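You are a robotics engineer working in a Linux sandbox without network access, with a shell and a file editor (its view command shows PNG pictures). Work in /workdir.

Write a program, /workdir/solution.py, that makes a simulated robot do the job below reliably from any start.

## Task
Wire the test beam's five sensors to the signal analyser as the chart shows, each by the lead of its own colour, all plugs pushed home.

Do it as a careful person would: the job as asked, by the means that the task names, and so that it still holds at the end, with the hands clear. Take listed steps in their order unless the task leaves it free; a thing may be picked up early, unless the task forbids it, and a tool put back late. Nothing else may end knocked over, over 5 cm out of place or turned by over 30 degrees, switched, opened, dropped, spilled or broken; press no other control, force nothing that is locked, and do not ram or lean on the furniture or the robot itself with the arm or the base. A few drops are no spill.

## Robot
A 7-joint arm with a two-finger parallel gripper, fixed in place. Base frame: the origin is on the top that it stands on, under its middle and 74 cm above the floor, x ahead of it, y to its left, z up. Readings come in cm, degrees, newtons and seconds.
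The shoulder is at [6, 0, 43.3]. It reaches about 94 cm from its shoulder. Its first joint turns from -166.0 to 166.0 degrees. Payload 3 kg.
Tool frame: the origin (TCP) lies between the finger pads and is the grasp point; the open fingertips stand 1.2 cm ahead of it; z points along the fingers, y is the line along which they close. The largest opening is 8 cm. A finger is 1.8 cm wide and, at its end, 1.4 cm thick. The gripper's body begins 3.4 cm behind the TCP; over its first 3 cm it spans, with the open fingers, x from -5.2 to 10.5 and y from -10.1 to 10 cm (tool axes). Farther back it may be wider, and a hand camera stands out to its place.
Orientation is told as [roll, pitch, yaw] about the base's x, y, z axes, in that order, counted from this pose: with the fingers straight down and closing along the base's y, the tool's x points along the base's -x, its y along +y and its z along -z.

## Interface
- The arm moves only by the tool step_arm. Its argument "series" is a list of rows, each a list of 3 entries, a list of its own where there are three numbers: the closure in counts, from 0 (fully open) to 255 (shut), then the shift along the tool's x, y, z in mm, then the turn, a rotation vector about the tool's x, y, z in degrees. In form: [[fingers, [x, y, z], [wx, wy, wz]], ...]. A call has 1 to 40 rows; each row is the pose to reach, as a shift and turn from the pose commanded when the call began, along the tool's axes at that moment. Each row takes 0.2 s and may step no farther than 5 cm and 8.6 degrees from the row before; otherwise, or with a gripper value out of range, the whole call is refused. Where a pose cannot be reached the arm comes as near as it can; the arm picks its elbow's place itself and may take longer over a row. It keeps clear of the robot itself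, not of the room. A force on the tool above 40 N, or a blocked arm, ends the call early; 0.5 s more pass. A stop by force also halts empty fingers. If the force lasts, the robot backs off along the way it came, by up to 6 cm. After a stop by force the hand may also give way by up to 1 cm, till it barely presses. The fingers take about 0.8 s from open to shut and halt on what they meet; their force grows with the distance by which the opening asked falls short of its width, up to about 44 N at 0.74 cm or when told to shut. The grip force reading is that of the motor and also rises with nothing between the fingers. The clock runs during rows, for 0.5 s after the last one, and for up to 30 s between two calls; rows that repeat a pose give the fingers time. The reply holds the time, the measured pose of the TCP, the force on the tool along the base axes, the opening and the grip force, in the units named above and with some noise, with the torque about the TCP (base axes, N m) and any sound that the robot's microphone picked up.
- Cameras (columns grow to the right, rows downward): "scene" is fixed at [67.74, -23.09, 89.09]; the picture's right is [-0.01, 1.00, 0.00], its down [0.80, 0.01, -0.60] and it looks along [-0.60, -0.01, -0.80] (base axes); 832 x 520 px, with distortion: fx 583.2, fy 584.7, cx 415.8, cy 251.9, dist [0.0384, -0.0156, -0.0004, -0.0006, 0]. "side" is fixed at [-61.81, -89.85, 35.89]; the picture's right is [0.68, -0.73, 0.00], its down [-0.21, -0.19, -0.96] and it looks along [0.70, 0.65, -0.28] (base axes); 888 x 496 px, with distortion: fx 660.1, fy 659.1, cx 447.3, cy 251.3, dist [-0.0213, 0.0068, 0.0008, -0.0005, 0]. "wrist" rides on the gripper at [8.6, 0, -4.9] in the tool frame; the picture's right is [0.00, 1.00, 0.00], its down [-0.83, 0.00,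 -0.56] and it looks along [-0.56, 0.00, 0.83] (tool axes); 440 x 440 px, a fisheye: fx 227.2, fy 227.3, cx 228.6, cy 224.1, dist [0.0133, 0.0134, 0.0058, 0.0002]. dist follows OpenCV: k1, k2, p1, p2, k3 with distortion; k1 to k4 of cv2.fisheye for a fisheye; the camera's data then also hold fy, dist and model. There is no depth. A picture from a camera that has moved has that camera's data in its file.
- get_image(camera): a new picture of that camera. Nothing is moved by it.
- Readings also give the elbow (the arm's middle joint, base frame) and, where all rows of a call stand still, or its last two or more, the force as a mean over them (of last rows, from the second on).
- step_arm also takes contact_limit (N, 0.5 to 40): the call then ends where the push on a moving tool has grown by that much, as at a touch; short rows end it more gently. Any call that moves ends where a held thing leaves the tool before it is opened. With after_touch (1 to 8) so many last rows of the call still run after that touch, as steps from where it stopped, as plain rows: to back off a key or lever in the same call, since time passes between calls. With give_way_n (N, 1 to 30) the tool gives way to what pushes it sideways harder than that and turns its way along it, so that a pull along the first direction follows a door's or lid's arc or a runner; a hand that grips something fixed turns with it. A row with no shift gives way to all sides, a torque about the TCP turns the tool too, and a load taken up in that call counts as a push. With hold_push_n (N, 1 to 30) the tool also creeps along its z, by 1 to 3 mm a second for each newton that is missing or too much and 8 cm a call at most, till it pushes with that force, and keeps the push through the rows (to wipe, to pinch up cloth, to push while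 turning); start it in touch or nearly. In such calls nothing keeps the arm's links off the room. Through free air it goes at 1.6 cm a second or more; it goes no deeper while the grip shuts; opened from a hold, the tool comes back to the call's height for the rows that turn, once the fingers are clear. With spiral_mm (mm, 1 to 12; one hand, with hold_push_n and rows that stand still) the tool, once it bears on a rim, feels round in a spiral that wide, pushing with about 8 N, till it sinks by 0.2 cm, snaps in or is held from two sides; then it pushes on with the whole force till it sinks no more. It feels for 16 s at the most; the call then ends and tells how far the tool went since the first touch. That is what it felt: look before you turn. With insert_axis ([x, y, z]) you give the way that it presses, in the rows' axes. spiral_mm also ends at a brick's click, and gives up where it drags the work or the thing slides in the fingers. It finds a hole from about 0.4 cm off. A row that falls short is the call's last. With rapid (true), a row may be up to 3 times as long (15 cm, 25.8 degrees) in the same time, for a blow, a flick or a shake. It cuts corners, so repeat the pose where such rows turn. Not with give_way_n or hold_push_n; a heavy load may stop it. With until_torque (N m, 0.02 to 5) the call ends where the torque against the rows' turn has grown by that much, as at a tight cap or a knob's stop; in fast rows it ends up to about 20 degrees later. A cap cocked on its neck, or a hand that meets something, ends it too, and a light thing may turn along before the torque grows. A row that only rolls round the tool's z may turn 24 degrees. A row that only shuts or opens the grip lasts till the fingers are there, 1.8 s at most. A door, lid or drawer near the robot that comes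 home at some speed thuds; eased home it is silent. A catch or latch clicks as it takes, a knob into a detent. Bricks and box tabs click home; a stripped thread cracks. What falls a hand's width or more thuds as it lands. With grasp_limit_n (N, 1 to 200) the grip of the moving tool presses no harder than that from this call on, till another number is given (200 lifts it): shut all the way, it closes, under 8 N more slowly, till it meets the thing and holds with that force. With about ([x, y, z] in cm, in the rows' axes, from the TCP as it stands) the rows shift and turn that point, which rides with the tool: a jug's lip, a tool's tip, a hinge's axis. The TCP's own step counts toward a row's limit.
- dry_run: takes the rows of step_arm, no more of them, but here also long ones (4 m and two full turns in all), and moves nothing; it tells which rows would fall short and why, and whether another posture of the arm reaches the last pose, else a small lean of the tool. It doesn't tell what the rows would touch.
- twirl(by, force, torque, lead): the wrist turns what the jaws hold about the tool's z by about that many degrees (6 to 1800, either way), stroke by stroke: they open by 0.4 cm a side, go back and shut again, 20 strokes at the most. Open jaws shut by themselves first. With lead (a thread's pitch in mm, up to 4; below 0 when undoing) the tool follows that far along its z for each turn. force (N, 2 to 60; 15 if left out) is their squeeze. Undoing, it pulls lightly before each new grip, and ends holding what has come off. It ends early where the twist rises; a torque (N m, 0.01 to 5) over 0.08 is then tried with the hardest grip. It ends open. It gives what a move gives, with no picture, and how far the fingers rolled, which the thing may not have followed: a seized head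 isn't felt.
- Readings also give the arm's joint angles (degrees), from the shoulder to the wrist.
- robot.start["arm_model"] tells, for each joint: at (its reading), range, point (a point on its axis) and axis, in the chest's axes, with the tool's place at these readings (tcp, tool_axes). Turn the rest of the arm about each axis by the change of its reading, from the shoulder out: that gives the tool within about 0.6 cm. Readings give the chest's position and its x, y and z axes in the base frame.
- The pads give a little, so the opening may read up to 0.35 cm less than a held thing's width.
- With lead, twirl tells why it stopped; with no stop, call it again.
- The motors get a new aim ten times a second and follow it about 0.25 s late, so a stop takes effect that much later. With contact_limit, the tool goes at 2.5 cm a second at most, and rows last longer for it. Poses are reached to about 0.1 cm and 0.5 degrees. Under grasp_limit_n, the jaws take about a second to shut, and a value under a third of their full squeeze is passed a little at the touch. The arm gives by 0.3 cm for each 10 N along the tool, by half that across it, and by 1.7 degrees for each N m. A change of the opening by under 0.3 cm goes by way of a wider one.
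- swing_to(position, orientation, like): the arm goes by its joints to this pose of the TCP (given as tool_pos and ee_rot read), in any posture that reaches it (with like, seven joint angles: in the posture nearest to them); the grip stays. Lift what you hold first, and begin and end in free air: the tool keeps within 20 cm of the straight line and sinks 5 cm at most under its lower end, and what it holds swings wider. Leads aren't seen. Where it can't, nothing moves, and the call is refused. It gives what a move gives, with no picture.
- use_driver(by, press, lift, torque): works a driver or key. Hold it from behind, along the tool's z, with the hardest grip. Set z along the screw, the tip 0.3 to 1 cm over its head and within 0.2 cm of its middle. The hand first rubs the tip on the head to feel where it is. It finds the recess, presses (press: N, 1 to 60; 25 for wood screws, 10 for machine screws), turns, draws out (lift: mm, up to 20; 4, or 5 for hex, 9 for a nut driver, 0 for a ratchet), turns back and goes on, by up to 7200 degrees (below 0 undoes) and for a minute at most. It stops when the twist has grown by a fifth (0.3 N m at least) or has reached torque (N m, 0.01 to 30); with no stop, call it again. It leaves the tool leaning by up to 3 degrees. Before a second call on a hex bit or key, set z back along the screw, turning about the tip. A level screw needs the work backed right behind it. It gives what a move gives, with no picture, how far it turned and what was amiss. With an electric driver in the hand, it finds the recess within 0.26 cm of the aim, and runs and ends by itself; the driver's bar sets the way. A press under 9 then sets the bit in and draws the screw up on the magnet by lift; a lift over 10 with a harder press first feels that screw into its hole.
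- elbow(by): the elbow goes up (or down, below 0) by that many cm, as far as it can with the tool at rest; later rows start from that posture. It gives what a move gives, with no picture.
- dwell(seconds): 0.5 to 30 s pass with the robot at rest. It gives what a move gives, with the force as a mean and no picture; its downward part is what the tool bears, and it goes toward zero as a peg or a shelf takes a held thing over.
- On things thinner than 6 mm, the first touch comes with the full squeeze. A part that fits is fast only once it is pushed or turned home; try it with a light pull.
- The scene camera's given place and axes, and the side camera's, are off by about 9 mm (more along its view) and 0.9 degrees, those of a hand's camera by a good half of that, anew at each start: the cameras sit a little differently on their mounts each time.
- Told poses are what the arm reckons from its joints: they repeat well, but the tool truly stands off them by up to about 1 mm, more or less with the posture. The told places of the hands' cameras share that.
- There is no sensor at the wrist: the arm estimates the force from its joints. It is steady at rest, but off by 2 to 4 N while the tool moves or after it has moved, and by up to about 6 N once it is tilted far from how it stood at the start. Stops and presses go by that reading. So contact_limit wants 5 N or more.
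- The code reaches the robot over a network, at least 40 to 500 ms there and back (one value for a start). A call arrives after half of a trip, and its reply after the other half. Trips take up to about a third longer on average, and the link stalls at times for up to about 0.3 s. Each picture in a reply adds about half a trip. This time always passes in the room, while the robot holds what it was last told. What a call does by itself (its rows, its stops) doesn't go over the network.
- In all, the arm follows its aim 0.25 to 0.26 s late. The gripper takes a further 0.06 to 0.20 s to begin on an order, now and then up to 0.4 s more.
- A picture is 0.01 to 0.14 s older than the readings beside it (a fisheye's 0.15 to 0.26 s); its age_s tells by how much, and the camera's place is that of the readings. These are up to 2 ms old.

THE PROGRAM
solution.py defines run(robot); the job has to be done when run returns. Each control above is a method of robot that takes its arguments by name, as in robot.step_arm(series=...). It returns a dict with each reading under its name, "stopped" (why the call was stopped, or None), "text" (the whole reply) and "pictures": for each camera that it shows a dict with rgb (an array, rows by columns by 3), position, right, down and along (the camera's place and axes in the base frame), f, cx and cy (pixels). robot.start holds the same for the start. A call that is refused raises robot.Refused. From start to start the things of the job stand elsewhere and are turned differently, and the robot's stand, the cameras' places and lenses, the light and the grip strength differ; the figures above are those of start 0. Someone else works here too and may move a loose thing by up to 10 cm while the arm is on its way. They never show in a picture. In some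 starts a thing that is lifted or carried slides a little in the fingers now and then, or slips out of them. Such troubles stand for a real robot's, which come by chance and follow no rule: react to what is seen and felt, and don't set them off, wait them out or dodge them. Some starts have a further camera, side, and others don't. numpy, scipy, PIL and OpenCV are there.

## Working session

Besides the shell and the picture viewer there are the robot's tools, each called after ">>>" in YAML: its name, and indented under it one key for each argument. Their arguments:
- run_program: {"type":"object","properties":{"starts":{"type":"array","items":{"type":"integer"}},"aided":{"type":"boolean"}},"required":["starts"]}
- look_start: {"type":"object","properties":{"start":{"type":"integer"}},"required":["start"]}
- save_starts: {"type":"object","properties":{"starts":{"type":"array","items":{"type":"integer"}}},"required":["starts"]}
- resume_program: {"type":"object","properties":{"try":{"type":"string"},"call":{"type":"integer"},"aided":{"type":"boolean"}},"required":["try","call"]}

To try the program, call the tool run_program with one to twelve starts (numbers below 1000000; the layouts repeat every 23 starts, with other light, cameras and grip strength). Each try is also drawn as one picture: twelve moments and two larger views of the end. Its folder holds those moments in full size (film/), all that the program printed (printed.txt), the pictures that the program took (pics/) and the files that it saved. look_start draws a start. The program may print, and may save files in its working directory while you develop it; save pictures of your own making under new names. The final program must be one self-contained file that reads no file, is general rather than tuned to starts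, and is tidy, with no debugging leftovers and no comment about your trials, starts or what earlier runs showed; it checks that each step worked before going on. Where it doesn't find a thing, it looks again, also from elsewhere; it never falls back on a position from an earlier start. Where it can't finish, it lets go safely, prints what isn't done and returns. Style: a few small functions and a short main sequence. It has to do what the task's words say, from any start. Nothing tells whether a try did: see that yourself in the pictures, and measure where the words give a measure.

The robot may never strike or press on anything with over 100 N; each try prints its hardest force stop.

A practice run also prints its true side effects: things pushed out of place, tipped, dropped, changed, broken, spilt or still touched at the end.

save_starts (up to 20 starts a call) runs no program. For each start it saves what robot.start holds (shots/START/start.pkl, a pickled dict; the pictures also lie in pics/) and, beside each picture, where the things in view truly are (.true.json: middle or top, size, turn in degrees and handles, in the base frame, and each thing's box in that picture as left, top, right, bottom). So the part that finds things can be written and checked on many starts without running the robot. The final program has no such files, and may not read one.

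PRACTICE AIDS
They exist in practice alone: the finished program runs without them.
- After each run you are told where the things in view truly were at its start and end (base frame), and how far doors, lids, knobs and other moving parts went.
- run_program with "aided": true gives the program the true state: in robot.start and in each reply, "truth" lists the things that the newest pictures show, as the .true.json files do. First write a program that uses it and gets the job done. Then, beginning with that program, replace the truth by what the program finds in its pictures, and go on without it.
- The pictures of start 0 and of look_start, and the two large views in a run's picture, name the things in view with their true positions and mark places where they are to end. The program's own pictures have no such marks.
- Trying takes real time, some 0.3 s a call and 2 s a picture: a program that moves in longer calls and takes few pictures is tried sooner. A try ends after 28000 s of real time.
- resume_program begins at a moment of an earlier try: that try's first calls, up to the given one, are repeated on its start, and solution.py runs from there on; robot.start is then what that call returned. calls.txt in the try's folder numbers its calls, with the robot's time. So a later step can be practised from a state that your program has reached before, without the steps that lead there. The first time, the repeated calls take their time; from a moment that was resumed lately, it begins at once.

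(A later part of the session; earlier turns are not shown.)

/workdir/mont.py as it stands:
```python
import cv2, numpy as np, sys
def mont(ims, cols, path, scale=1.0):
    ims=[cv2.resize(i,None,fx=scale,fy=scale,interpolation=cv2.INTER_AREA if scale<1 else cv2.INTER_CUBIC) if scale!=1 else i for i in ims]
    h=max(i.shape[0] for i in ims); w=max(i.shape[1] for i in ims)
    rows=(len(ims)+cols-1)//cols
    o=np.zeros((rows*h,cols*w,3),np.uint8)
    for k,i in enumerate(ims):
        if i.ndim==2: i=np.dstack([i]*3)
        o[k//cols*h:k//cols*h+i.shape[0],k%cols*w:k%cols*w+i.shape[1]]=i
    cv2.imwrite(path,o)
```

```bash
cd /workdir; cat src/c_plug.py src/d_chart.py src/e_arm.py src/f_room.py
```

```text
# ---------------------------------------------------------------- colours and plugs

# log(red / green) and log(blue / green), less those of the table top
TINTS = {'red': (1.2, 0.), 'yellow': (.3, -.6), 'green': (-.5, -.4), 'blue': (-.25, .65), 'white': (.17, .11)}
PLUG_RADIUS = .7
# A plug along its axis, from its middle towards the pin: (from, to, radius)
CABLE, RELIEF, BODY, BARREL, PIN = (-4., -2.3, .2), (-2.3, -1.5, .35), (-1.5, 0., .7), (0., 1.3, .6), (1.3, 2.3, .2)


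def tint(rgb):
    logs = np.log(np.asarray(rgb, np.float32) + 6)
    return logs[..., [0, 2]] - logs[..., [1]]


def likeness(tints, colour):
    """How much of this colour, from 0 to 1, is in pixels with these tints."""
    size, full = np.linalg.norm(tints, axis=-1) + 1e-6, np.linalg.norm(TINTS[colour])
    along = tints @ unit(TINTS[colour])
    if colour == 'white':
        return (ramp(along, .02, .15) * ramp(size, .55, .35)).astype(np.float32)
    return (ramp(along, .1 * full, .85 * full) * ramp(along / size, .8, .92)).astype(np.float32)


def cover(s, t, parts):
    """The blurred outline of these parts of a plug, s along its axis and t across."""
    inside = np.max([np.minimum(np.minimum(s - a, b - s), r - abs(t)) for a, b, r in parts], axis=0)
    length = np.minimum(s - parts[0][0], parts[-1][1] - s)
    width = np.max([np.where((s >= a) & (s <= b), r - abs(t), -1) for a, b, r in parts], axis=0)
    return ramp(np.maximum(inside, np.minimum(length, width)), -.15, .15)


def agreement(samples, pattern):
    """The correlation of each row of samples with the pattern; faint ones count less."""
    samples, pattern = samples - samples.mean(-1, keepdims=True), unit(pattern - pattern.mean())
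    return samples @ pattern / np.sqrt((samples ** 2 + .01).sum(-1))


class PlugFinder:
    """Matches a plug's outline, lying level at the height z, with one colour of one view."""

    def __init__(self, view, colour, table_tint, z=PLUG_RADIUS):
        tints = tint(blur(view.rgb, .5)) - table_tint
        self.view, self.colour, self.z = view, colour, z
        own, grey = likeness(tints, colour), likeness(tints, 'white')
        if colour == 'white':
            own = own * ramp(maximum_filter(np.linalg.norm(tints, axis=2), 3), .6, .4)
        self.maps = np.dstack([own, grey])

    def score(self, poses, step=.1):
        """How much there is a plug at each of the poses (x, y, azimuth)."""
        s, t = grid(np.arange(-3.2, 2.7, step), np.arange(-1.2, 1.21, step)).reshape(-1, 2).T
        a = np.radians(poses[:, 2:])
        x, y = poses[:, :1] + s * np.cos(a) - t * np.sin(a), poses[:, 1:2] + s * np.sin(a) + t * np.cos(a)
        own, grey = np.moveaxis(self.view.sample(np.dstack([x, y, 0 * x + self.z]), self.maps), 2, 0)
        if self.colour == 'white':
            return agreement(own, cover(s, t, [CABLE, RELIEF, BODY, BARREL, PIN]))
        return (.75 * agreement(own, cover(s, t, [CABLE, RELIEF, BODY]))
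                + .25 * agreement(grey, cover(s, t, [BARREL, PIN])))

    def near(self, place, reach):
        """The best pose near a place, and its score."""
        steps = np.arange(-reach, reach + .1, .4)
        poses = grid(place[0] + steps, place[1] + steps, np.arange(0, 360, 15)).reshape(-1, 3)
        return climb(self.score, poses[self.score(poses, .3).argmax()], [.4, .4, 12], 4)

    def everywhere(self, middle, half):
        """The poses of the plugs in a rectangle with their scores, the likeliest first."""
        points = level_grid(np.r_[middle, self.z], half, .2)
        own = self.view.sample(points, self.maps)[..., 0]
        blobs = blur(own, 2) - blur(own, 7)
        spots = sorted(peaks(blobs, 9, .25), key=lambda index: -blobs[index])[:14]
        found = []
        for pose, score in sorted((self.near(points[index], 1.2) for index in spots), key=lambda fit: -fit[1]):
            if score > .55 and all(np.linalg.norm(pose[:2] - other[:2]) > 1.2 for other, _ in found):
                found.append((pose, score))
        return found


# ---------------------------------------------------------------- the chart

CHART_LEAN = 60
CHART_HALF_WIDTH, CHART_LENGTH = 21., 30.4
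CHART_ROWS = 21. - 4.5 * np.arange(5)
# The pen strokes of the digits 1 to 6, as x, y, x, y, ...
DIGITS = ([1, 3, 5, 0, 5, 13, 1, 13, 9, 13],
          [1, 3, 2, 1, 5, 0, 8, 1, 8, 5, 2, 10, 1, 13, 9, 13],
          [1, 2, 3, 0, 7, 0, 8, 3, 7, 6, 4, 6, 7, 6, 9, 9, 7, 13, 3, 13, 1, 11],
          [7, 13, 7, 0, 6, 0, 0, 10, 9, 10],
          [8, 0, 2, 0, 1, 7, 4, 5, 7, 5, 9, 9, 7, 13, 3, 13, 1, 11],
          [8, 2, 6, 0, 4, 0, 2, 2, 1, 6, 1, 9, 2, 12, 5, 13, 8, 12, 8, 7, 5, 5, 1, 8])


def chart_points(poses, u, v):
    """Points of the sheet, u to the right and v up, for poses (x, y, way one faces to read it) of its foot."""
    x, y, a = (np.atleast_2d(poses)[:, [k]] for k in range(3))
    a, back, z = np.radians(a), v * np.cos(np.radians(CHART_LEAN)), v * np.sin(np.radians(CHART_LEAN))
    return np.dstack([x + back * np.cos(a) + u * np.sin(a), y + back * np.sin(a) - u * np.cos(a), z + 0 * x])


def find_chart(view):
    """The pose of the chart and how well it fits: a pale sheet with coloured lines, on the table."""
    u, v = grid(np.arange(-23, 23.1, 2), np.arange(-2.2, 23, .75)).reshape(-1, 2).T
    row = np.abs(v[:, None] - CHART_ROWS[:4])
    line = (np.abs(v[:, None] + .7 - CHART_ROWS[:4]).min(1) < .5) & (u > -12) & (u < 10)
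    square = (row.min(1) < 1.6) & (u > -16) & (u < -12)
    pattern = 1. * ((abs(u) < CHART_HALF_WIDTH + .1) & (v > 0) & ~line & ~square)
    tints = tint(view.rgb)
    paper = (ramp(np.linalg.norm(tints, axis=2), .25, .12) * ramp(view.rgb.mean(2), 60, 130)).astype(np.float32)

    def fit(sigma):
        image = blur(paper, sigma)
        return lambda poses: agreement(view.sample(chart_points(poses, u, v), image), pattern)

    poses = grid(np.arange(27, 50, 1.), np.arange(-32, 8, 3.), np.arange(-36, 37, 6)).reshape(-1, 3)
    starts = poses[np.argsort(-fit(2.5)(poses))[:8]]
    return max((climb(fit(1), start, [1, 2, 4], 5) for start in starts), key=lambda found: found[1])


def glyph(ink):
    """The biggest blot of an ink image, centred and scaled to a standard height."""
    _, labels, boxes, _ = cv2.connectedComponentsWithStats((ink > .5).astype(np.uint8))
    if len(boxes) < 2:
        return np.zeros(24 * 24)
    left, top, width, height, _ = boxes[1 + boxes[1:, 4].argmax()]
    scale = 20 / height
    move = np.array([[scale, 0, 12 - scale * (left + width / 2)], [0, scale, 2 - scale * top]])
    return blur(cv2.warpAffine(ink.astype(np.float32), move, (24, 24)), 1).ravel()


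def drawn_glyph(strokes):
    line = 4 * np.reshape(strokes, (-1, 2)).astype(np.int32) + 12
    return glyph(cv2.polylines(np.zeros((80, 80), np.uint8), [line], False, 1, 10))


def read_row(view, pose, height):
    """The tint of one row's square and line, and how much its digit is like 1 to 6."""
    def patch(u, v):
        v, u = grid(height + v, u).transpose(2, 0, 1)
        return view.sample(chart_points(pose, u.ravel(), v.ravel()).reshape(*u.shape, 3))

    grey = patch(np.arange(16.4, 20.4, .1), np.arange(2.1, -2.1, -.1)).mean(2)
    digit = glyph(ramp(grey, np.percentile(grey, 80), np.percentile(grey, 3) - 1))
    paper = np.median(tint(patch(np.arange(5, 10.), np.array([1.2, 1.8]))), (0, 1))
    line = np.median(tint(patch(np.arange(-11, 9.), np.array([-.7]))), (0, 1))
    return line - paper, [agreement(digit, drawn_glyph(strokes)) for strokes in DIGITS]


def read_chart(view, pose):
    """{colour: index of its channel}, or None where a row is in doubt."""
    tints, digits = zip(*(read_row(view, pose, height) for height in CHART_ROWS))
    known = np.array(list(TINTS.values())) - TINTS['white']
    _, colours = linear_sum_assignment(np.linalg.norm(np.array(tints)[:, None] - known, axis=2))
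    channels = np.argmax(digits, 1)
    second, first = np.sort(digits, 1)[:, -2:].T
    log('chart', pose, channels + 1, first, second)
    if len(set(channels)) < len(channels) or min(first) < .8 or min(first - second) < .02:
        return None
    return {list(TINTS)[colour]: int(channel) for colour, channel in zip(colours, channels)}


# ---------------------------------------------------------------- the arm

class Arm:
    def __init__(self, robot):
        self.robot, self.reply, self.closure = robot, robot.start, 0
        self.mount = np.zeros(6)
        model, chest = robot.start['arm_model'], np.array(robot.start['chest position'])
        self.rest, self.limits = np.array(model['at']), np.array(model['range'])
        self.pivots, self.spins = np.array(model['point']) + chest, unit(model['axis'])
        self.rest_place, self.rest_axes = np.array(model['tcp']) + chest, np.array(model['tool_axes']).T

    @property
    def place(self):
        return np.array(self.reply['tool_pos'], float)

    @property
    def axes(self):
        return Rotation.from_euler('xyz', self.reply['ee_rot'], degrees=True).as_matrix() @ FINGERS_DOWN

    @property
    def pose(self):
        x, y, z = self.axes.T
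        tilt = np.degrees(np.arctan2(x[2], -z[2]))
        return hand_pose(self.place, azimuth_of(y) + 90, tilt, -np.degrees(np.arcsin(y[2])))

    @property
    def width(self):
        return self.reply['width']

    def chain(self, joints):
        """The tool's place and axes, and each joint's pivot and axis, at these joint angles."""
        axes, origin, pivots, spins = np.eye(3), np.zeros(3), [], []
        for pivot, spin, angle in zip(self.pivots, self.spins, joints - self.rest):
            pivots.append(axes @ pivot + origin)
            spins.append(axes @ spin)
            axes = axes @ turn(spin * angle)
            origin = pivots[-1] - axes @ pivot
        return axes @ self.rest_place + origin, axes @ self.rest_axes, np.array(pivots), np.array(spins)

    def posture(self, pose):
        """Elbow-up joint angles for a pose, or None."""
        bearing, goal = azimuth_of(pose), hand_axes(pose)
        low, high = (self.limits + np.outer([2, 2, 2, 2, 2, 2, 10], [1, -1])).T
        joints = np.clip([bearing, 10, 0, 150, 0, 35, 180 + bearing - unwound(pose)[3]], low, high)
        for _ in range(80):
            place, axes, pivots, spins = self.chain(joints)
            error = np.r_[pose[:3] - place, 30 * np.radians(axes @ turn_between(axes, goal))]
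            if np.linalg.norm(error) < .05:
                return joints
            jacobian = np.vstack([np.cross(spins, place - pivots).T, 30 * spins.T])
            for _ in range(3):
                step = np.degrees(jacobian.T @ np.linalg.solve(jacobian @ jacobian.T + np.eye(6), error))
                jacobian[:, (joints <= low) & (step < 0) | (joints >= high) & (step > 0)] = 0
            joints = np.clip(joints + step * min(1, 15 / np.abs(step).max()), low, high)
        return None

    def swing(self, pose):
        """Goes to a pose by the joints, in stages that keep the hand near the straight way."""
        start, goal = unwound(self.pose, self.reply['joint angles']), unwound(pose)
        stages = int(np.ceil(max(np.linalg.norm(goal[:3] - start[:3]) / 25, abs(goal[3] - start[3]) / 95, .01)))
        for stage in np.linspace(start, goal, stages + 1)[1:]:
            joints = self.posture(stage)
            if joints is None:
                raise Trouble('a pose is out of reach')
            angles = Rotation.from_matrix(hand_axes(stage) @ FINGERS_DOWN).as_euler('xyz', degrees=True)
            self.reply = self.robot.swing_to(position=stage[:3].tolist(), orientation=angles.tolist(),
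                                             like=joints.tolist())
            if self.reply['stopped']:
                raise Trouble(self.reply['stopped'])

    def glide(self, pose, step=2., rests=1, **limits):
        """Goes straight to a nearby pose, `step` a row; tells whether it was stopped on the way."""
        shift, twist = (pose[:3] - self.place) @ self.axes, turn_between(self.axes, hand_axes(pose))
        count = int(np.clip(np.ceil(max(np.linalg.norm(shift) / step, np.linalg.norm(twist) / 6)), 1, 40 - rests))
        shares = np.minimum(np.arange(1, count + rests + 1) / count, 1)
        rows = [[self.closure, (10 * share * shift).tolist(), (share * twist).tolist()] for share in shares]
        self.reply = self.robot.step_arm(series=rows, **limits)
        return bool(self.reply['stopped'])

    def move(self, pose, step=2., rests=1):
        if self.glide(pose, step, rests):
            raise Trouble(self.reply['stopped'])

    def stand(self, rows, **limits):
        self.reply = self.robot.step_arm(series=[[self.closure, [0, 0, 0], [0, 0, 0]]] * rows, **limits)

    def set_fingers(self, width):
        self.closure = int(np.clip(round(255 * (1 - width / 8)), 0, 255))
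        self.stand(3)

    def look(self):
        self.reply = self.robot.dwell(seconds=.5)
        return View(self.robot.get_image(camera='wrist')['pictures']['wrist'], self.mount)


def unwound(pose, joints=None):
    """The pose with its azimuth counted through the range of the last joint."""
    middle = azimuth_of(pose) + (250 if joints is None else 180 - joints[6])
    return np.r_[pose[:3], wrap(pose[3], middle), pose[4:]]


# ---------------------------------------------------------------- room for the hand

def hand_points():
    """Points on the hand's skin, in the tool frame: body, cable box, camera and flange."""
    body = [(x, y, z) for y in np.linspace(-10.2, 10.2, 13) for half, z in ((2, -3.4), (2.3, -6), (2.6, -9))
            for x in (-half, 0, half)]
    box = list(product((-5.2, -4), (-1.5, 0, 1.5), (-4.2, -6, -7.8)))
    camera = [(x, y, z) for y in (-1.2, 1.2) for x, z in ((9.4, -4.6), (10.6, -6.3), (7.4, -5.9), (8.6, -7.7), (5, -8))]
    flange = [4.5 * heading(angle) + z * UP for angle in range(0, 360, 30) for z in range(-26, -9, 4)]
    fingers = [(x, side * y, z) for x in (-1, 1) for side in (-1, 1) for y, z in ((3.9, -2.5), (3.2, -.6))]
    return np.array(body + box + camera + flange + fingers, float)


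HAND = hand_points()


def box(middle, half, yaw=0., lean=0.):
    return np.array(middle, float), np.array(half, float), turn([0, 0, yaw]) @ turn([0, -lean, 0])


def distance(points, boxes):
    """How far each point is from the nearest box; below 0 inside one."""
    gaps = np.array([np.abs((points - middle) @ axes) - half for middle, half, axes in boxes])
    return (np.linalg.norm(np.maximum(gaps, 0), axis=2) + np.minimum(gaps.max(2), 0)).min(0)


OWN_STAND = [box([-1.75, 3.4, 8.5], [16.75, 17.1, 1.5]), box([0, 0, 3.5], [9.5, 9.5, 3.5]), box([2, 0, 25], [11, 9, 15])]


def chart_box(pose):
    behind = heading(pose[2], CHART_LEAN - 90)
    middle = chart_points(pose, np.zeros(1), np.array([CHART_LENGTH / 2])).ravel() + 8 * behind
    return box(middle, [CHART_LENGTH / 2, CHART_HALF_WIDTH, 8], pose[2], CHART_LEAN)


def row_boxes(row, half_length, half_width, offset=0.):
    """The thing that carries a row of sockets, and the plugs in them."""
    x, y, _, yaw = row.pose
    middle = np.array([x, y, row.top / 2]) + offset * heading(yaw)
    plugs = [box(row.socket(index) + 2 * UP, [.7, .7, 2], yaw) for index in row.filled]
    return [box(middle, [half_length, half_width, row.top / 2], yaw)] + plugs


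def hand_clearance(pose, boxes):
    """The hand's least distance from the boxes; less than that where its body would touch the table."""
    points = pose[:3] + HAND @ hand_axes(pose).T
    return min(distance(points, boxes).min(), 10 * (points[:, 2].min() - .3))


def wrist_clearance(arm, pose, boxes):
    joints = arm.posture(pose)
    if joints is None:
        return -np.inf
    _, _, pivots, spins = arm.chain(joints)
    wrist, forearm, side = pivots[5], spins[4], spins[5]
    points = [wrist + k * side for k in (-3, 2, 7)] + [wrist + 6 * side - k * forearm for k in (6, 12, 18)]
    return distance(np.array(points), boxes).min() - 5.3
```

```bash
cd /workdir; cat src/g_bench.py src/h_job.py src/z_dev.py; cat dev.py v1.py
```

```text
# ---------------------------------------------------------------- what is on the bench

CHART_VIEWS = [hand_pose([28, -26, 30], 195, -15), hand_pose([30, -14, 29], 180, 5), hand_pose([28, -34, 32], 180, -10)]
ROW_VIEWS = [hand_pose([26, -12, 20], 175, 35), hand_pose([26, -24, 22], 175, 30), hand_pose([28, 0, 22], 180, 35)]
TABLE_VIEWS = [hand_pose([14, -41, 22], 180, 20), hand_pose([12, -28, 18], 150, 25), hand_pose([16, -56, 18], 180, 20)]


class Bench:
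    """The chart, the two rows of sockets and the table, as the hand camera shows them."""

    def __init__(self, arm):
        self.arm = arm
        self.analyser, self.beam = Row(6, 4., 5.2, 1.3), Row(5, 4.8, 5.6, .7)
        self.rows = [self.analyser, self.beam]
        self.chart = self.channels = self.sensors = self.table_tint = None
        self.sightings = []

    def view_from(self, pose):
        self.arm.swing(pose)
        return self.arm.look()

    def boxes(self):
        return (OWN_STAND + [chart_box(self.chart)]
                + row_boxes(self.analyser, 12.5, 6) + row_boxes(self.beam, 15, 3, -2.7))

    def note_sockets(self, view, within=1.9):
        for row in self.rows:
            for index in row.free():
                place = row.spot(view, index, within)
                if place is not None and np.linalg.norm(place - view.place) < 32:
                    self.sightings.append((view, row, index, view.pixels(place)))
        return calibrate(self.arm.mount, self.rows, self.sightings)

    def find_rows(self):
        for pose in ROW_VIEWS:
            view = self.view_from(pose)
            for row in self.rows:
                if row.pose is None:
                    row.find(view, .12)
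            if all(row.pose is not None for row in self.rows):
                return self.note_sockets(view)
        raise Trouble('the sockets were not found')

    def read_sensors(self, view):
        tops = [view.sample(level_grid(self.beam.socket(index), .65, 1.3)) for index in range(self.beam.count)]
        tints = np.array([np.median(tint(top), (0, 1)) for top in tops])
        known = np.array(list(TINTS.values())) - TINTS['white']
        _, colours = linear_sum_assignment(np.linalg.norm(tints[:, None] - known, axis=2))
        self.sensors = {list(TINTS)[colour]: index for index, colour in enumerate(colours)}

    def read_chart(self):
        for pose in CHART_VIEWS:
            view = self.view_from(pose)
            self.chart, fit = find_chart(view)
            self.channels = read_chart(view, self.chart) if fit > .5 else None
            if self.channels:
                return self.note_sockets(view)
        raise Trouble('the chart could not be read')

    def survey(self):
        """Finds the sockets, reads the chart and calibrates the camera on the sockets from several sides."""
        self.find_rows()
        analyser, beam = (row.pose[:3] * [1, 1, 0] for row in self.rows)
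        view = self.view_from(hand_pose(beam + [4.5, 2, 15], 195, 40))
        self.note_sockets(view)
        self.read_sensors(view)
        self.note_sockets(self.view_from(hand_pose(analyser + [1, -2, 17], 140, 35)))
        self.read_chart()
        self.note_sockets(self.view_from(hand_pose(analyser + [-11, -7, 17], 90, 15)))
        misfit = self.note_sockets(self.view_from(hand_pose(analyser + [-7, -10, 20], 290, -30)))
        log('survey', self.arm.mount, self.analyser.pose, self.beam.pose, self.chart, self.channels, self.sensors, misfit)
        if misfit > 1:
            raise Trouble('the views of the sockets do not agree')
        view = self.view_from(TABLE_VIEWS[0])
        self.table_tint = np.median(tint(view.sample(level_grid([3, -45, 0], (12, 22), .5))), (0, 1))
        return view

    def loose_plugs(self, view, colour):
        found = PlugFinder(view, colour, self.table_tint).everywhere([6, -44], (20, 36))
        log('plugs', colour, [np.r_[pose, score] for pose, score in found])
        return [pose for pose, score in found if score > .72 and view.pixels(np.r_[pose[:2], 0])[1] < 300]

    def clutter(self, view, points, but=None):
        """How much of anything but the bare table, and the lead `but`, the view shows at a grid of points."""
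        tints = tint(view.sample(points, blur(view.rgb, .7))) - self.table_tint
        return np.max([likeness(tints, colour) for colour in TINTS if colour != but], axis=0)


# ---------------------------------------------------------------- picking a plug up

TILT = 45
OPENING = 2.1
GRIP_POINT = -.65
SAFE_HEIGHT = 18


def opening(yaw):
    return OPENING + 2.6 * abs(np.sin(np.radians(yaw)))


def grasp_pose(plug, yaw=0, tilt=TILT, roll=0):
    """The hand round the body of a plug (x, y, azimuth) that lies on the table, fingertips on the table."""
    pose = hand_pose(np.r_[plug[:2], 0] + GRIP_POINT * heading(plug[2]), plug[2] + yaw, tilt, roll)
    fingertips = np.array(list(product((-1, 1), (-1, 1), [1]))) * [.9, opening(yaw) / 2 + 1.2, 1.2]
    height = .04 - (fingertips @ hand_axes(pose).T)[:, 2].min()
    sideways = (height - PLUG_RADIUS) * np.tan(np.radians(roll)) * heading(pose[3] - 90)
    return shifted(pose, height * UP + sideways - .21 * tilt / TILT * heading(pose[3]))


def over(grasp):
    return shifted(grasp, 5.5 * UP - 3.5 * grasp[4] / TILT * heading(grasp[3]))


def grasp_room(grasp, boxes):
    return min(hand_clearance(pose, boxes) for pose in (grasp, shifted(grasp, 2 * UP), over(grasp)))


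def choose_grasp(bench, plug):
    """(cost, (yaw, tilt, roll)): a slanted grasp, fit for plugging in, or else any that can move the plug."""
    slanted = [(abs(yaw) / 10, (yaw, TILT, 0)) for yaw in (0, 10, -10, 20, -20)]
    styles = product((0, 180), (0, 20, -20, 40, -40, 60, -60), (0, 20, -20, 40), (0, 10, -10))
    others = [(5 + abs(roll) / 5 + abs(tilt) / 40 + abs(yaw) / 15 + flip / 180, (yaw + flip, tilt, roll))
              for flip, yaw, tilt, roll in styles]
    boxes = bench.boxes()
    for cost, style in slanted + sorted(others):
        grasp = grasp_pose(plug, *style)
        if grasp_room(grasp, boxes) > .8 and wrist_clearance(bench.arm, grasp, boxes) > 0:
            return cost, style
    return np.inf, None


def finger_room(bench, view, plug, style):
    """The sideways shift of a grasp that keeps the fingertips off other things, and how much is still under them."""
    grasp = grasp_pose(plug, *style)
    ahead, side = heading(grasp[3]), heading(grasp[3] - 90)
    along, across = grid(np.arange(-.8, 1.25, .1), np.arange(-4.5, 4.51, .05)).transpose(2, 0, 1)
    points = np.r_[grasp[:2], .5] + along[..., None] * ahead + across[..., None] * side
    foreign = np.abs((points[..., :2] - plug[:2]) @ heading(plug[2] + 90)[:2]) > PLUG_RADIUS + .25
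    clutter = (bench.clutter(view, points) * foreign).mean(0)
    shifts = np.arange(-.3, .31, .05)
    under = np.array([clutter[abs(abs(across[0] - shift) - opening(style[0]) / 2 - .75) < .8].mean()
                      for shift in shifts])
    best = np.argmin(under + .1 * abs(shifts))
    return shifts[best] * side, under[best]


def choose_plug(bench, colour, view=None):
    """The loose plug of this colour that is best to take, and the view that showed it."""
    for pose in TABLE_VIEWS:
        view = view or bench.view_from(pose)
        options = []
        for plug in bench.loose_plugs(view, colour):
            cost, style = choose_grasp(bench, plug)
            if style:
                cost += 10 * finger_room(bench, view, plug, style)[1] + .05 * plug[0]
                options.append((cost, style, plug))
        log('options', options)
        if options:
            return min(options, key=lambda option: option[0])[1:] + (view,)
        view = None
    raise Trouble(f'no {colour} plug lies within reach')


def close_on(bench, colour, plug, style):
    """Takes a close look at the plug and grips it; gives its pose and the height at which the fingers landed."""
    arm = bench.arm
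    arm.set_fingers(opening(style[0]))
    arm.swing(np.r_[over(grasp_pose(plug, *style))[:2], SAFE_HEIGHT, grasp_pose(plug, *style)[3:]])
    view = bench.view_from(over(grasp_pose(plug, *style)))
    plug, score = PlugFinder(view, colour, bench.table_tint).near(plug, 1.2)
    grasp = grasp_pose(plug, *style)
    shift, under = finger_room(bench, view, plug, style)
    log('close', plug, score, shift, under)
    if score < .72 or abs(wrap(grasp[3] - arm.pose[3])) > 30 or grasp_room(grasp, bench.boxes()) < .4:
        raise Trouble(f'the {colour} plug is not where it was')
    grasp = shifted(grasp, shift)
    arm.move(shifted(grasp, 1.6 * UP), rests=3)
    arm.glide(shifted(grasp, -.2 * UP), .12, contact_limit=7)
    height = arm.place[2] - grasp[2]
    arm.glide(shifted(arm.pose, .05 * UP))
    arm.set_fingers(0)
    log('gripped', height, arm.width)
    if arm.width < .2:
        raise Trouble(f'the fingers did not close on the {colour} plug')
    return plug, height, style[1] == TILT and height < .2 and 1.15 < arm.width < 1.4


def clear_spot(bench, view, colour, plug, style):
    """A pose near the plug where it would lie free, with room for a slanted grasp."""
    points = level_grid([3, -44, .4], (18, 30), .25)
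    crowded = blur(maximum_filter(bench.clutter(view, points, colour), 3), 8)
    tail = plug[:2] - 8 * heading(plug[2])[:2]
    options = []
    for (i, j), yaw in product(product(range(24, 120, 6), range(16, 225, 6)), (0, 25, -25, 50, -50)):
        way = points[i, j, :2] - tail
        cost = (np.linalg.norm(points[i, j, :2] - plug[:2]) + 100 * crowded[i, j] + abs(yaw) / 10
                + max(0, 8 - np.linalg.norm(way)))
        options.append((cost, *points[i, j, :2], azimuth_of(way) + yaw))
    boxes = bench.boxes()
    anchors = [row.socket(index) for row in bench.rows for index in row.filled if row.filled[index] == colour]
    for _, *spot in sorted(options):
        if (all(np.linalg.norm(anchor[:2] - spot[:2]) < 33 for anchor in anchors)
                and grasp_room(grasp_pose(spot), boxes) > 2 and grasp_room(grasp_pose(spot, *style), boxes) > 1):
            return np.array(spot)
    raise Trouble('there is no free place on the table')


def lay_down(arm, grasp):
    arm.swing(over(grasp))
    arm.move(shifted(grasp, 1.2 * UP))
    arm.glide(grasp, .12, contact_limit=7)
    arm.set_fingers(arm.width + 1.2)
    arm.move(over(grasp))


def pick_up(bench, colour, view=None):
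    """Ends with a plug of this colour in a slanted grasp; moves it to a free place first where needed."""
    arm = bench.arm
    for _ in range(4):
        style, plug, view = choose_plug(bench, colour, view)
        plug, height, well_held = close_on(bench, colour, plug, style)
        arm.move(over(grasp_pose(plug, *style)))
        if well_held:
            return PLUG_RADIUS - grasp_pose(plug)[2] - height - .05
        spot = clear_spot(bench, view, colour, plug, style)
        log('spot', spot)
        lay_down(arm, shifted(grasp_pose(spot, *style), max(height, 0) * UP))
        rise(arm)
        view = None
    raise Trouble(f'the {colour} plug could not be gripped well')


def rise(arm):
    pose = arm.pose
    if pose[2] < SAFE_HEIGHT - 2:
        arm.swing(np.r_[pose[:2], SAFE_HEIGHT, pose[3:5], 0])


# ---------------------------------------------------------------- plugging it in

PIN_AHEAD = 2.3 - GRIP_POINT + .21
PIN_DEPTH = .95
TURNING_PLACE = np.array([10., -37., SAFE_HEIGHT])


def plugging_pose(socket, azimuth, drop):
    """The hand with the tip of the pin on a socket; the plug's axis is `drop` from the TCP."""
    return hand_pose(socket + PIN_AHEAD * UP - drop * heading(azimuth), azimuth, TILT - 90)


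def plugging_azimuth(bench, row, index):
    """The way the hand faces at a socket: square to the row, unless the chart or other plugs are in the way."""
    def merit(yaw):
        pose = shifted(plugging_pose(row.socket(index), row.pose[3] + 90 + yaw, -.85), -PIN_DEPTH * UP)
        boxes = bench.boxes()
        return min(hand_clearance(pose, boxes), wrist_clearance(bench.arm, pose, boxes), 1.5) - abs(yaw) / 100

    yaw = max(range(-35, 36, 5), key=merit)
    log('azimuth', yaw, merit(yaw))
    if merit(yaw) < 0:
        raise Trouble('there is no room for the hand at a socket')
    return row.pose[3] + 90 + yaw


def carry(bench, row, index, azimuth):
    """Turns the hand round in the open, the lead hanging below it, and comes to the row from the robot's side."""
    arm = bench.arm
    arm.swing(hand_pose(TURNING_PLACE, arm.pose[3], min(arm.pose[4], 20)))
    arm.swing(hand_pose(TURNING_PLACE + [3, 0, 0], 295, -15))
    socket = row.socket(index)
    if socket[1] > -20:
        arm.swing(hand_pose([19.5, -20, SAFE_HEIGHT], -20, TILT - 90))
    arm.swing(hand_pose([max(socket[0] - 3, 20.5), socket[1], SAFE_HEIGHT], azimuth, TILT - 90))


def come_back(arm):
    pose = arm.pose
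    if pose[0] > 16 and pose[4] < -30:
        arm.swing(np.r_[max(pose[0] - 3, 21), pose[1], SAFE_HEIGHT + 2, pose[3:]])
        if pose[1] > -20:
            arm.swing(hand_pose([21, -22, SAFE_HEIGHT + 2], -20, TILT - 90))
        arm.swing(hand_pose(TURNING_PLACE + [4, 0, 3], 290, -20))


def push_home(arm, touch):
    """Pushes the pin down from the pose `touch`; feels round for the hole where it lands on the rim."""
    arm.move(shifted(touch, .8 * UP), rests=3)
    arm.move(shifted(touch, .6 * UP), rests=3)
    arm.glide(shifted(touch, -(PIN_DEPTH + .7) * UP), .12, contact_limit=17)
    log('pushed', arm.place - touch[:3], arm.reply['force'], 'snap' in arm.reply['text'])
    if 'snap' not in arm.reply['text']:
        arm.glide(shifted(arm.pose, .2 * UP))
        arm.stand(2, hold_push_n=16, spiral_mm=5, insert_axis=(-UP @ arm.axes).tolist())
        log('spiral', arm.place - touch[:3], arm.reply['text'])
    return 'snap' in arm.reply['text']


def plug_in(bench, row, index, drop):
    arm = bench.arm
    azimuth = plugging_azimuth(bench, row, index)
    carry(bench, row, index, azimuth)
    view = bench.view_from(shifted(plugging_pose(row.socket(index), azimuth, drop), 8.5 * UP - 1.5 * heading(azimuth)))
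    socket = row.spot(view, index, 1.)
    log('socket', row.socket(index), None if socket is None else socket - row.socket(index))
    socket = row.socket(index) if socket is None else socket
    for ahead in (0, .6, -.6):
        if push_home(arm, plugging_pose(socket + ahead * heading(azimuth), azimuth, drop)):
            arm.set_fingers(OPENING + .5)
            arm.move(shifted(arm.pose, 4.5 * UP + 2.8 * heading(azimuth)))
            arm.move(shifted(arm.pose, 4 * UP))
            return
        arm.move(shifted(arm.pose, 1.8 * UP))
    arm.move(shifted(arm.pose, 8 * UP))
    raise Trouble('the pin did not find the socket')


def recover(bench):
    """Brings the hand back over the table and lays down what it holds."""
    arm = bench.arm
    arm.glide(shifted(arm.pose, 3 * UP))
    come_back(arm)
    if arm.closure == 255 and arm.width > .2:
        lay_down(arm, grasp_pose([2, -38, 200]))
    arm.set_fingers(OPENING)
    rise(arm)


def run(robot):
    arm = Arm(robot)
    bench = Bench(arm)
    view = bench.survey()
    for colour in ORDER:
        for row, index in ((bench.analyser, bench.channels[colour]), (bench.beam, bench.sensors[colour])):
            for _ in range(3):
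                try:
                    log('===', colour, index)
                    drop = pick_up(bench, colour, view)
                    arm.look()
                    plug_in(bench, row, index, drop)
                    row.filled[index] = colour
                    arm.look()
                    come_back(arm)
                    break
                except (Trouble, robot.Refused) as trouble:
                    log('TROUBLE', trouble)
                    recover(bench)
                finally:
                    view = None
    bench.view_from(TABLE_VIEWS[0])
    bench.view_from(hand_pose([26, -12, 24], 175, 35))


ORDER = ['white', 'green', 'red', 'yellow', 'blue']


import pickle, time, traceback
np.set_printoptions(suppress=True, linewidth=250, precision=2, legacy='1.25')
_f = open('log.txt', 'w'); _T = time.time(); _S = {'t': 0, 'pics': [], 'n': 0, 'tag': ''}
def log(*a):
    a = [round(float(x), 2) if isinstance(x, (float, np.floating)) else x for x in a]
    print(f"[{_S['t']:.0f} c{_S['n']} p{len(_S['pics'])}]", *a, file=_f, flush=True)
    if a[0] == '===': _S['tag'] = f'{a[1]} {a[2]}'
class _Robot:
    def __init__(s, r): s.r = r; s.start = r.start; s.Refused = r.Refused; s.last = r.start; s.calls = open('moves.txt', 'w')
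    def __getattr__(s, name):
        def call(**kw):
            _S['n'] += 1
            r = getattr(s.r, name)(**kw)
            _S['t'] = r.get('t', _S['t'])
            if name == 'get_image':
                p = dict(r['pictures'][kw['camera']]); p.update(cam=kw['camera'], truth=r.get('truth'), tag=f"{len(_S['pics'])} {_S['tag']}", width=s.last['width'], tool=(s.last['tool_pos'], s.last['ee_rot']), t=_S['t'])
                _S['pics'].append(p)
            else:
                s.last = r
                extra = [l for l in r['text'].split('\n') if 'heard' in l]
                print(_S['n'], name, {k: v for k, v in kw.items() if k not in ('series', 'like', 'orientation', 'position')} or '', r['t'], r['tool_pos'], r['ee_rot'], r['force'], r['width'], [round(q) for q in r['joint angles']], r['stopped'] or '', extra or '', file=s.calls, flush=True)
                if r['stopped'] and 'contact_limit' not in kw or extra and 'snap' not in extra[0]: log('NOTE', name, r['stopped'], extra)
            return r
        return call
_run = run
def run(robot):
    try: _run(_Robot(robot))
    except Exception: log('CRASH', traceback.format_exc())
    finally:
        pickle.dump(_S['pics'], open('log.pkl', 'wb')); log('real', time.time() - _T)
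import pickle,time,glob,sys
from mont import mont
for f in sorted(glob.glob('/workdir/src/[a-y]_*.py')): exec(compile(open(f).read(),f,'exec'))
np.set_printoptions(suppress=True,linewidth=200,precision=2)
def calib008(s,ks=(1,2,3,4,0,9,10,8),pitch=4.8,top=5.6,verbose=False):
    L=pickle.load(open(f'runs/008_start{s}/log.pkl','rb')); m=np.zeros(6)
    V=[View(p,m) for p in L]
    A=Row(6,4.,5.2,1.3); B=Row(5,pitch,top,.7)
    ok=A.find(V[1],.12),B.find(V[1],.12); S=[]
    for k in ks:
        for row in (A,B):
            for i in row.free():
                p=row.spot(V[k],i,1.9)
                if p is not None and np.linalg.norm(p-V[k].place)<32: S.append((V[k],row,i,V[k].pixels(p)))
        e=calibrate(m,[A,B],S)
        if verbose: print(k,len(S),m,A.pose,B.pose,round(e,3))
    return L,V,m,A,B,S,e
log=print
from base import *
from mont import mont
import sys
L=pickle.load(open(sys.argv[1]+'/log.pkl','rb'))
a,b=(int(sys.argv[2]),int(sys.argv[3])) if len(sys.argv)>2 else (0,999)
def im(p):
    i=p['rgb'][...,::-1].copy(); cv2.putText(i,p['tag'],(5,20),0,.6,(0,255,255),2); return i
W=[im(p) for p in L[a:b] if p['cam']=='wrist']; S=[im(p) for p in L[a:b] if p['cam']!='wrist']
print(len(L),len(W),len(S))
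if W: mont(W,4,'v/a.png',.85)
if S: mont(S,2,'v/b.png',.8)
```

```bash
cd /workdir; cut -c1-260 runs/009_start2/log.txt | head -120
```

```text
[19 c14 p4] chart [ 38.41 -11.5    8.75] [2 3 1 5 4] [0.91 0.91 0.91 0.88 0.91] [0.72 0.73 0.64 0.85 0.71]
[34 c23 p6] survey [-0.09 -0.5  -1.01  0.21  0.05  0.09] [ 22.64 -25.71   5.32 -88.63] [ 22.54   3.28   5.7  -90.16] [ 38.41 -11.5    8.75] {'red': 1, 'yellow': 2, 'green': 0, 'blue': 4, 'white': 3} {'red': 0, 'yellow': 1, 'green': 2, 'blue': 3, 'white': 4} 0.
[41 c27 p7] === white 3
[41 c27 p7] plugs white [array([  8.7 , -19.27,  90.  ,   0.91]), array([  4.7 , -19.22,  90.75,   0.9 ]), array([  0.45, -63.5 , 183.  ,   0.6 ]), array([  0.47, -59.82, 199.5 ,   0.58]), array([ -2.2 , -51.4 , 164.25,   0.57]), array([ -2.88, -55.47, 186.  ,
[41 c27 p7] options [(10.46463048716386, (160, -20, 10), array([  8.7 , -19.27,  90.  ])), (0.8327542400360074, (0, 45, 0), array([  4.7 , -19.22,  90.75]))]
[49 c32 p8] close [  4.77 -19.02  90.  ] 0.93 [0.3 0.  0. ] 0.09
[58 c36 p8] gripped -0.01 1.26
[61 c39 p9] azimuth 0 1.5
[75 c47 p10] socket [ 22.69 -27.71   5.32] [ 0.06 -0.04  0.  ]
[84 c50 p10] pushed [ 0.06  0.09 -1.02] [-1.8, 1.4, 1.8] True
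[93 c57 p11] === white 4
[99 c61 p12] plugs white [array([  9.4 , -19.12,  90.  ,   0.91]), array([  0.52, -63.42, 173.25,   0.63]), array([ 12.  , -33.22, 141.  ,   0.61]), array([  0.5 , -59.72, 192.  ,   0.6 ]), array([ -2.58, -55.37, 163.5 ,   0.58]), array([ -2.45, -51.32, 162.  
[99 c61 p12] options [(10.436869225104646, (160, -20, 10), array([  9.4 , -19.12,  90.  ]))]
[102 c62 p12] TROUBLE a pose is out of reach
[105 c64 p12] === white 4
[107 c67 p13] plugs white [array([  9.37, -19.15,  90.75,   0.91]), array([  0.55, -63.47, 175.5 ,   0.62]), array([  0.52, -59.67, 187.5 ,   0.61]), array([ 11.87, -33.12, 139.5 ,   0.6 ]), array([ 12.95, -33.97, 150.  ,   0.6 ]), array([ -2.45, -51.32, 162.7
[107 c67 p13] options [(10.413075839479761, (160, -20, 10), array([  9.37, -19.15,  90.75]))]
[110 c68 p13] TROUBLE a pose is out of reach
[113 c70 p13] === white 4
[115 c73 p14] plugs white [array([  9.37, -19.17,  90.  ,   0.91]), array([  0.47, -63.5 , 180.75,   0.62]), array([ 12.92, -33.97, 150.  ,   0.61]), array([  0.55, -59.65, 186.  ,   0.6 ]), array([ -2.5 , -55.4 , 163.5 ,   0.58]), array([ -2.6 , -51.3 , 161.2
[115 c73 p14] options [(10.443814297517138, (160, -20, 10), array([  9.37, -19.17,  90.  ]))]
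[118 c74 p14] TROUBLE a pose is out of reach
[121 c76 p14] === green 0
[123 c79 p15] plugs green [array([  1.7 , -18.55,  92.25,   0.83]), array([ -2.13, -18.55,  93.75,   0.8 ])]
[123 c79 p15] options [(0.22276354491710382, (0, 45, 0), array([  1.7 , -18.55,  92.25])), (0.6137065172195413, (0, 45, 0), array([ -2.13, -18.55,  93.75]))]
[130 c84 p16] close [  1.75 -19.    90.  ] 0.92 [-0. -0. -0.] 0.01
[140 c88 p16] gripped -0.02 1.26
[143 c91 p17] azimuth 0 1.5
[157 c100 p18] socket [ 22.41 -15.71   5.32] [ 0.08 -0.    0.  ]
[166 c103 p18] pushed [ 0.04  0.06 -1.  ] [-0.6, 1.9, 2.8] True
[176 c111 p19] === green 2
[183 c115 p20] plugs green [array([ -2.23, -20.1 , 174.  ,   0.8 ]), array([ 25.77, -10.62, 252.75,   0.58]), array([ 22.1 , -14.22, 266.25,   0.58]), array([ 18.75, -17.  , 237.  ,   0.56])]
[183 c115 p20] options [(10.392403168678282, (-60, 40, 0), array([ -2.23, -20.1 , 174.  ]))]
[190 c120 p21] close [ -2.18 -20.25 177.75] 0.9 [0.18 0.09 0.  ] 0.04
[199 c124 p21] gripped 0.17 0.1
[199 c124 p21] TROUBLE the fingers did not close on the green plug
[204 c127 p21] === green 2
[208 c131 p22] plugs green [array([ -2.75, -16.5 , 158.25,   0.81]), array([ 18.97, -16.12, 236.25,   0.61]), array([ 20.75,  -9.27, 353.25,   0.61]), array([  8.3 , -18.97, 342.75,   0.6 ]), array([  9.95, -18.85, 209.25,   0.6 ]), array([ 25.75, -10.55, 252.
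[208 c131 p22] options [(10.31713943481445, (-60, 40, 0), array([ -2.75, -16.5 , 158.25]))]
[217 c137 p23] close [ -2.53 -16.77 162.75] 0.91 [0.29 0.07 0.  ] 0.08
[225 c141 p23] gripped 1.02 0.0
[225 c141 p23] TROUBLE the fingers did not close on the green plug
[230 c144 p23] === green 2
[235 c148 p24] plugs green [array([ -3.2 , -16.1 , 158.25,   0.8 ]), array([ 20.8 ,  -9.32, 349.5 ,   0.61]), array([ 25.3 , -10.22, 213.75,   0.58]), array([  9.92, -18.27, 209.25,   0.57]), array([ 22.32, -10.9 ,  61.5 ,   0.57]), array([ 20.4 , -14.95,  13.
[235 c148 p24] options [(10.803084936141966, (-60, 40, 0), array([ -3.2 , -16.1 , 158.25]))]
[244 c154 p25] close [ -3.   -16.37 162.75] 0.91 [0.29 0.07 0.  ] 0.08
[253 c158 p25] gripped 0.6 0.0
[253 c158 p25] TROUBLE the fingers did not close on the green plug
[258 c161 p25] === red 1
[262 c165 p26] plugs red [array([ -4.58, -18.8 ,  94.5 ,   0.79]), array([ -9.15, -18.8 ,  94.5 ,   0.78])]
[262 c165 p26] options [(-0.16989084169268784, (0, 45, 0), array([ -4.58, -18.8 ,  94.5 ])), (0.3036120939254752, (0, 45, 0), array([ -9.15, -18.8 ,  94.5 ]))]
[270 c171 p27] close [ -4.48 -19.27  91.5 ] 0.92 [-0. -0. -0.] 0.0
[279 c175 p27] gripped -0.01 1.26
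[282 c178 p28] azimuth -15 0.6
[298 c187 p29] socket [ 22.5  -19.71   5.32] [0.05 0.01 0.  ]
[307 c190 p29] pushed [ 0.06  0.06 -1.09] [-1.7, 0.9, 2.0] True
[316 c197 p30] === red 0
[323 c201 p31] plugs red [array([-12.13, -32.8 , 262.5 ,   0.61]), array([-12.  , -29.45,  93.75,   0.57]), array([ 25.22, -15.22, 205.5 ,   0.56])]
[323 c201 p31] options []
[327 c204 p32] plugs red [array([-12.23, -30.32, 207.  ,   0.64])]
[327 c204 p32] options []
[332 c208 p33] plugs red [array([-12.4 , -30.27, 228.  ,   0.55])]
[332 c208 p33] options []
[332 c208 p33] TROUBLE no red plug lies within reach
[336 c210 p33] === red 0
[339 c213 p34] plugs red [array([-12.18, -32.77, 261.  ,   0.6 ]), array([-12.53, -30.42, 216.  ,   0.58]), array([ 25.32, -15.17, 207.  ,   0.56])]
[339 c213 p34] options []
[343 c216 p35] plugs red [array([-12.23, -30.3 , 206.25,   0.64])]
[343 c216 p35] options []
[348 c220 p36] plugs red []
[348 c220 p36] options []
[348 c220 p36] TROUBLE no red plug lies within reach
[352 c222 p36] === red 0
[355 c225 p37] plugs red [array([-12.13, -32.85, 262.5 ,   0.6 ]), array([-11.95, -29.42,  93.  ,   0.57]), array([ 25.32, -15.25, 208.5 ,   0.56])]
[355 c225 p37] options []
[359 c228 p38] plugs red [array([-12.23, -30.3 , 206.25,   0.64]), array([ 26.05, -18.35, 184.5 ,   0.55])]
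[359 c228 p38] options []
[364 c232 p39] plugs red [array([-11.78, -28.55,  89.25,   0.58])]
[364 c232 p39] options []
[364 c232 p39] TROUBLE no red plug lies within reach
[367 c234 p39] === yellow 2
[370 c237 p40] plugs yellow [array([  2.15, -59.42, 182.25,   0.84]), array([  2.05, -63.32, 181.5 ,   0.82])]
[370 c237 p40] options [(0.6736054849624604, (0, 45, 0), array([  2.15, -59.42, 182.25])), (0.456829377412793, (0, 45, 0), array([  2.05, -63.32, 181.5 ]))]
[378 c242 p41] close [  2.07 -63.25 177.75] 0.92 [-0. -0. -0.] 0.0
[388 c246 p41] gripped 0.05 1.26
[390 c249 p42] azimuth 0 0.1
[404 c257 p43] socket [ 22.6  -23.71   5.32] None
[413 c260 p43] pushed [ 0.05  0.04 -1.19] [-2.3, 1.6, 2.5] True
[423 c267 p44] === yellow 1
[429 c271 p45] plugs yellow [array([ 25.17, -19.95, 181.5 ,   0.69]), array([ 24.87, -14.97, 191.25,   0.58])]
[429 c271 p45] options []
[433 c274 p46] plugs yellow []
[433 c274 p46] options []
[438 c278 p47] plugs yellow []
[438 c278 p47] options []
[438 c278 p47] TROUBLE no yellow plug lies within reach
[441 c280 p47] === yellow 1
[444 c283 p48] plugs yellow [array([ 25.22, -19.92, 181.5 ,   0.67]), array([ 24.62, -15.87, 212.25,   0.61])]
[444 c283 p48] options []
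[447 c286 p49] plugs yellow [array([ 25.82, -20.85, 194.25,   0.56])]
[447 c286 p49] options []
[452 c290 p50] plugs yellow []
[452 c290 p50] options []
[452 c290 p50] TROUBLE no yellow plug lies within reach
[455 c292 p50] === yellow 1
[458 c295 p51] plugs yellow [array([ 25.25, -19.97, 182.25,   0.69]), array([ 24.62, -15.82, 212.25,   0.58])]
[458 c295 p51] options []
[462 c298 p52] plugs yellow [array([ 25.92, -20.85, 194.25,   0.56])]
[462 c298 p52] options []
[467 c302 p53] plugs yellow []
[467 c302 p53] options []
[467 c302 p53] TROUBLE no yellow plug lies within reach
[470 c304 p53] === blue 4
[473 c307 p54] plugs blue [array([ -1.15, -52.15, 182.25,   0.73]), array([-12.6 , -67.3 , 102.75,   0.56])]
[473 c307 p54] options [(3.507604007720945, (0, 45, 0), array([ -1.15, -52.15, 182.25]))]
[480 c312 p55] close [ -1.  -52.1 181.5] 0.78 [ 0.01 -0.3  -0.  ] 0.3
[487 c316 p55] gripped 1.37 0.0
[487 c316 p55] TROUBLE the fingers did not close on the blue plug
[491 c319 p55] === blue 4
[494 c322 p56] plugs blue [array([ -1.15, -51.95, 181.5 ,   0.78]), array([ -1.35, -53.67, 180.  ,   0.77]), array([ -3.2 , -75.85, 185.25,   0.56]), array([-12.55, -67.22, 100.5 ,   0.56])]
```

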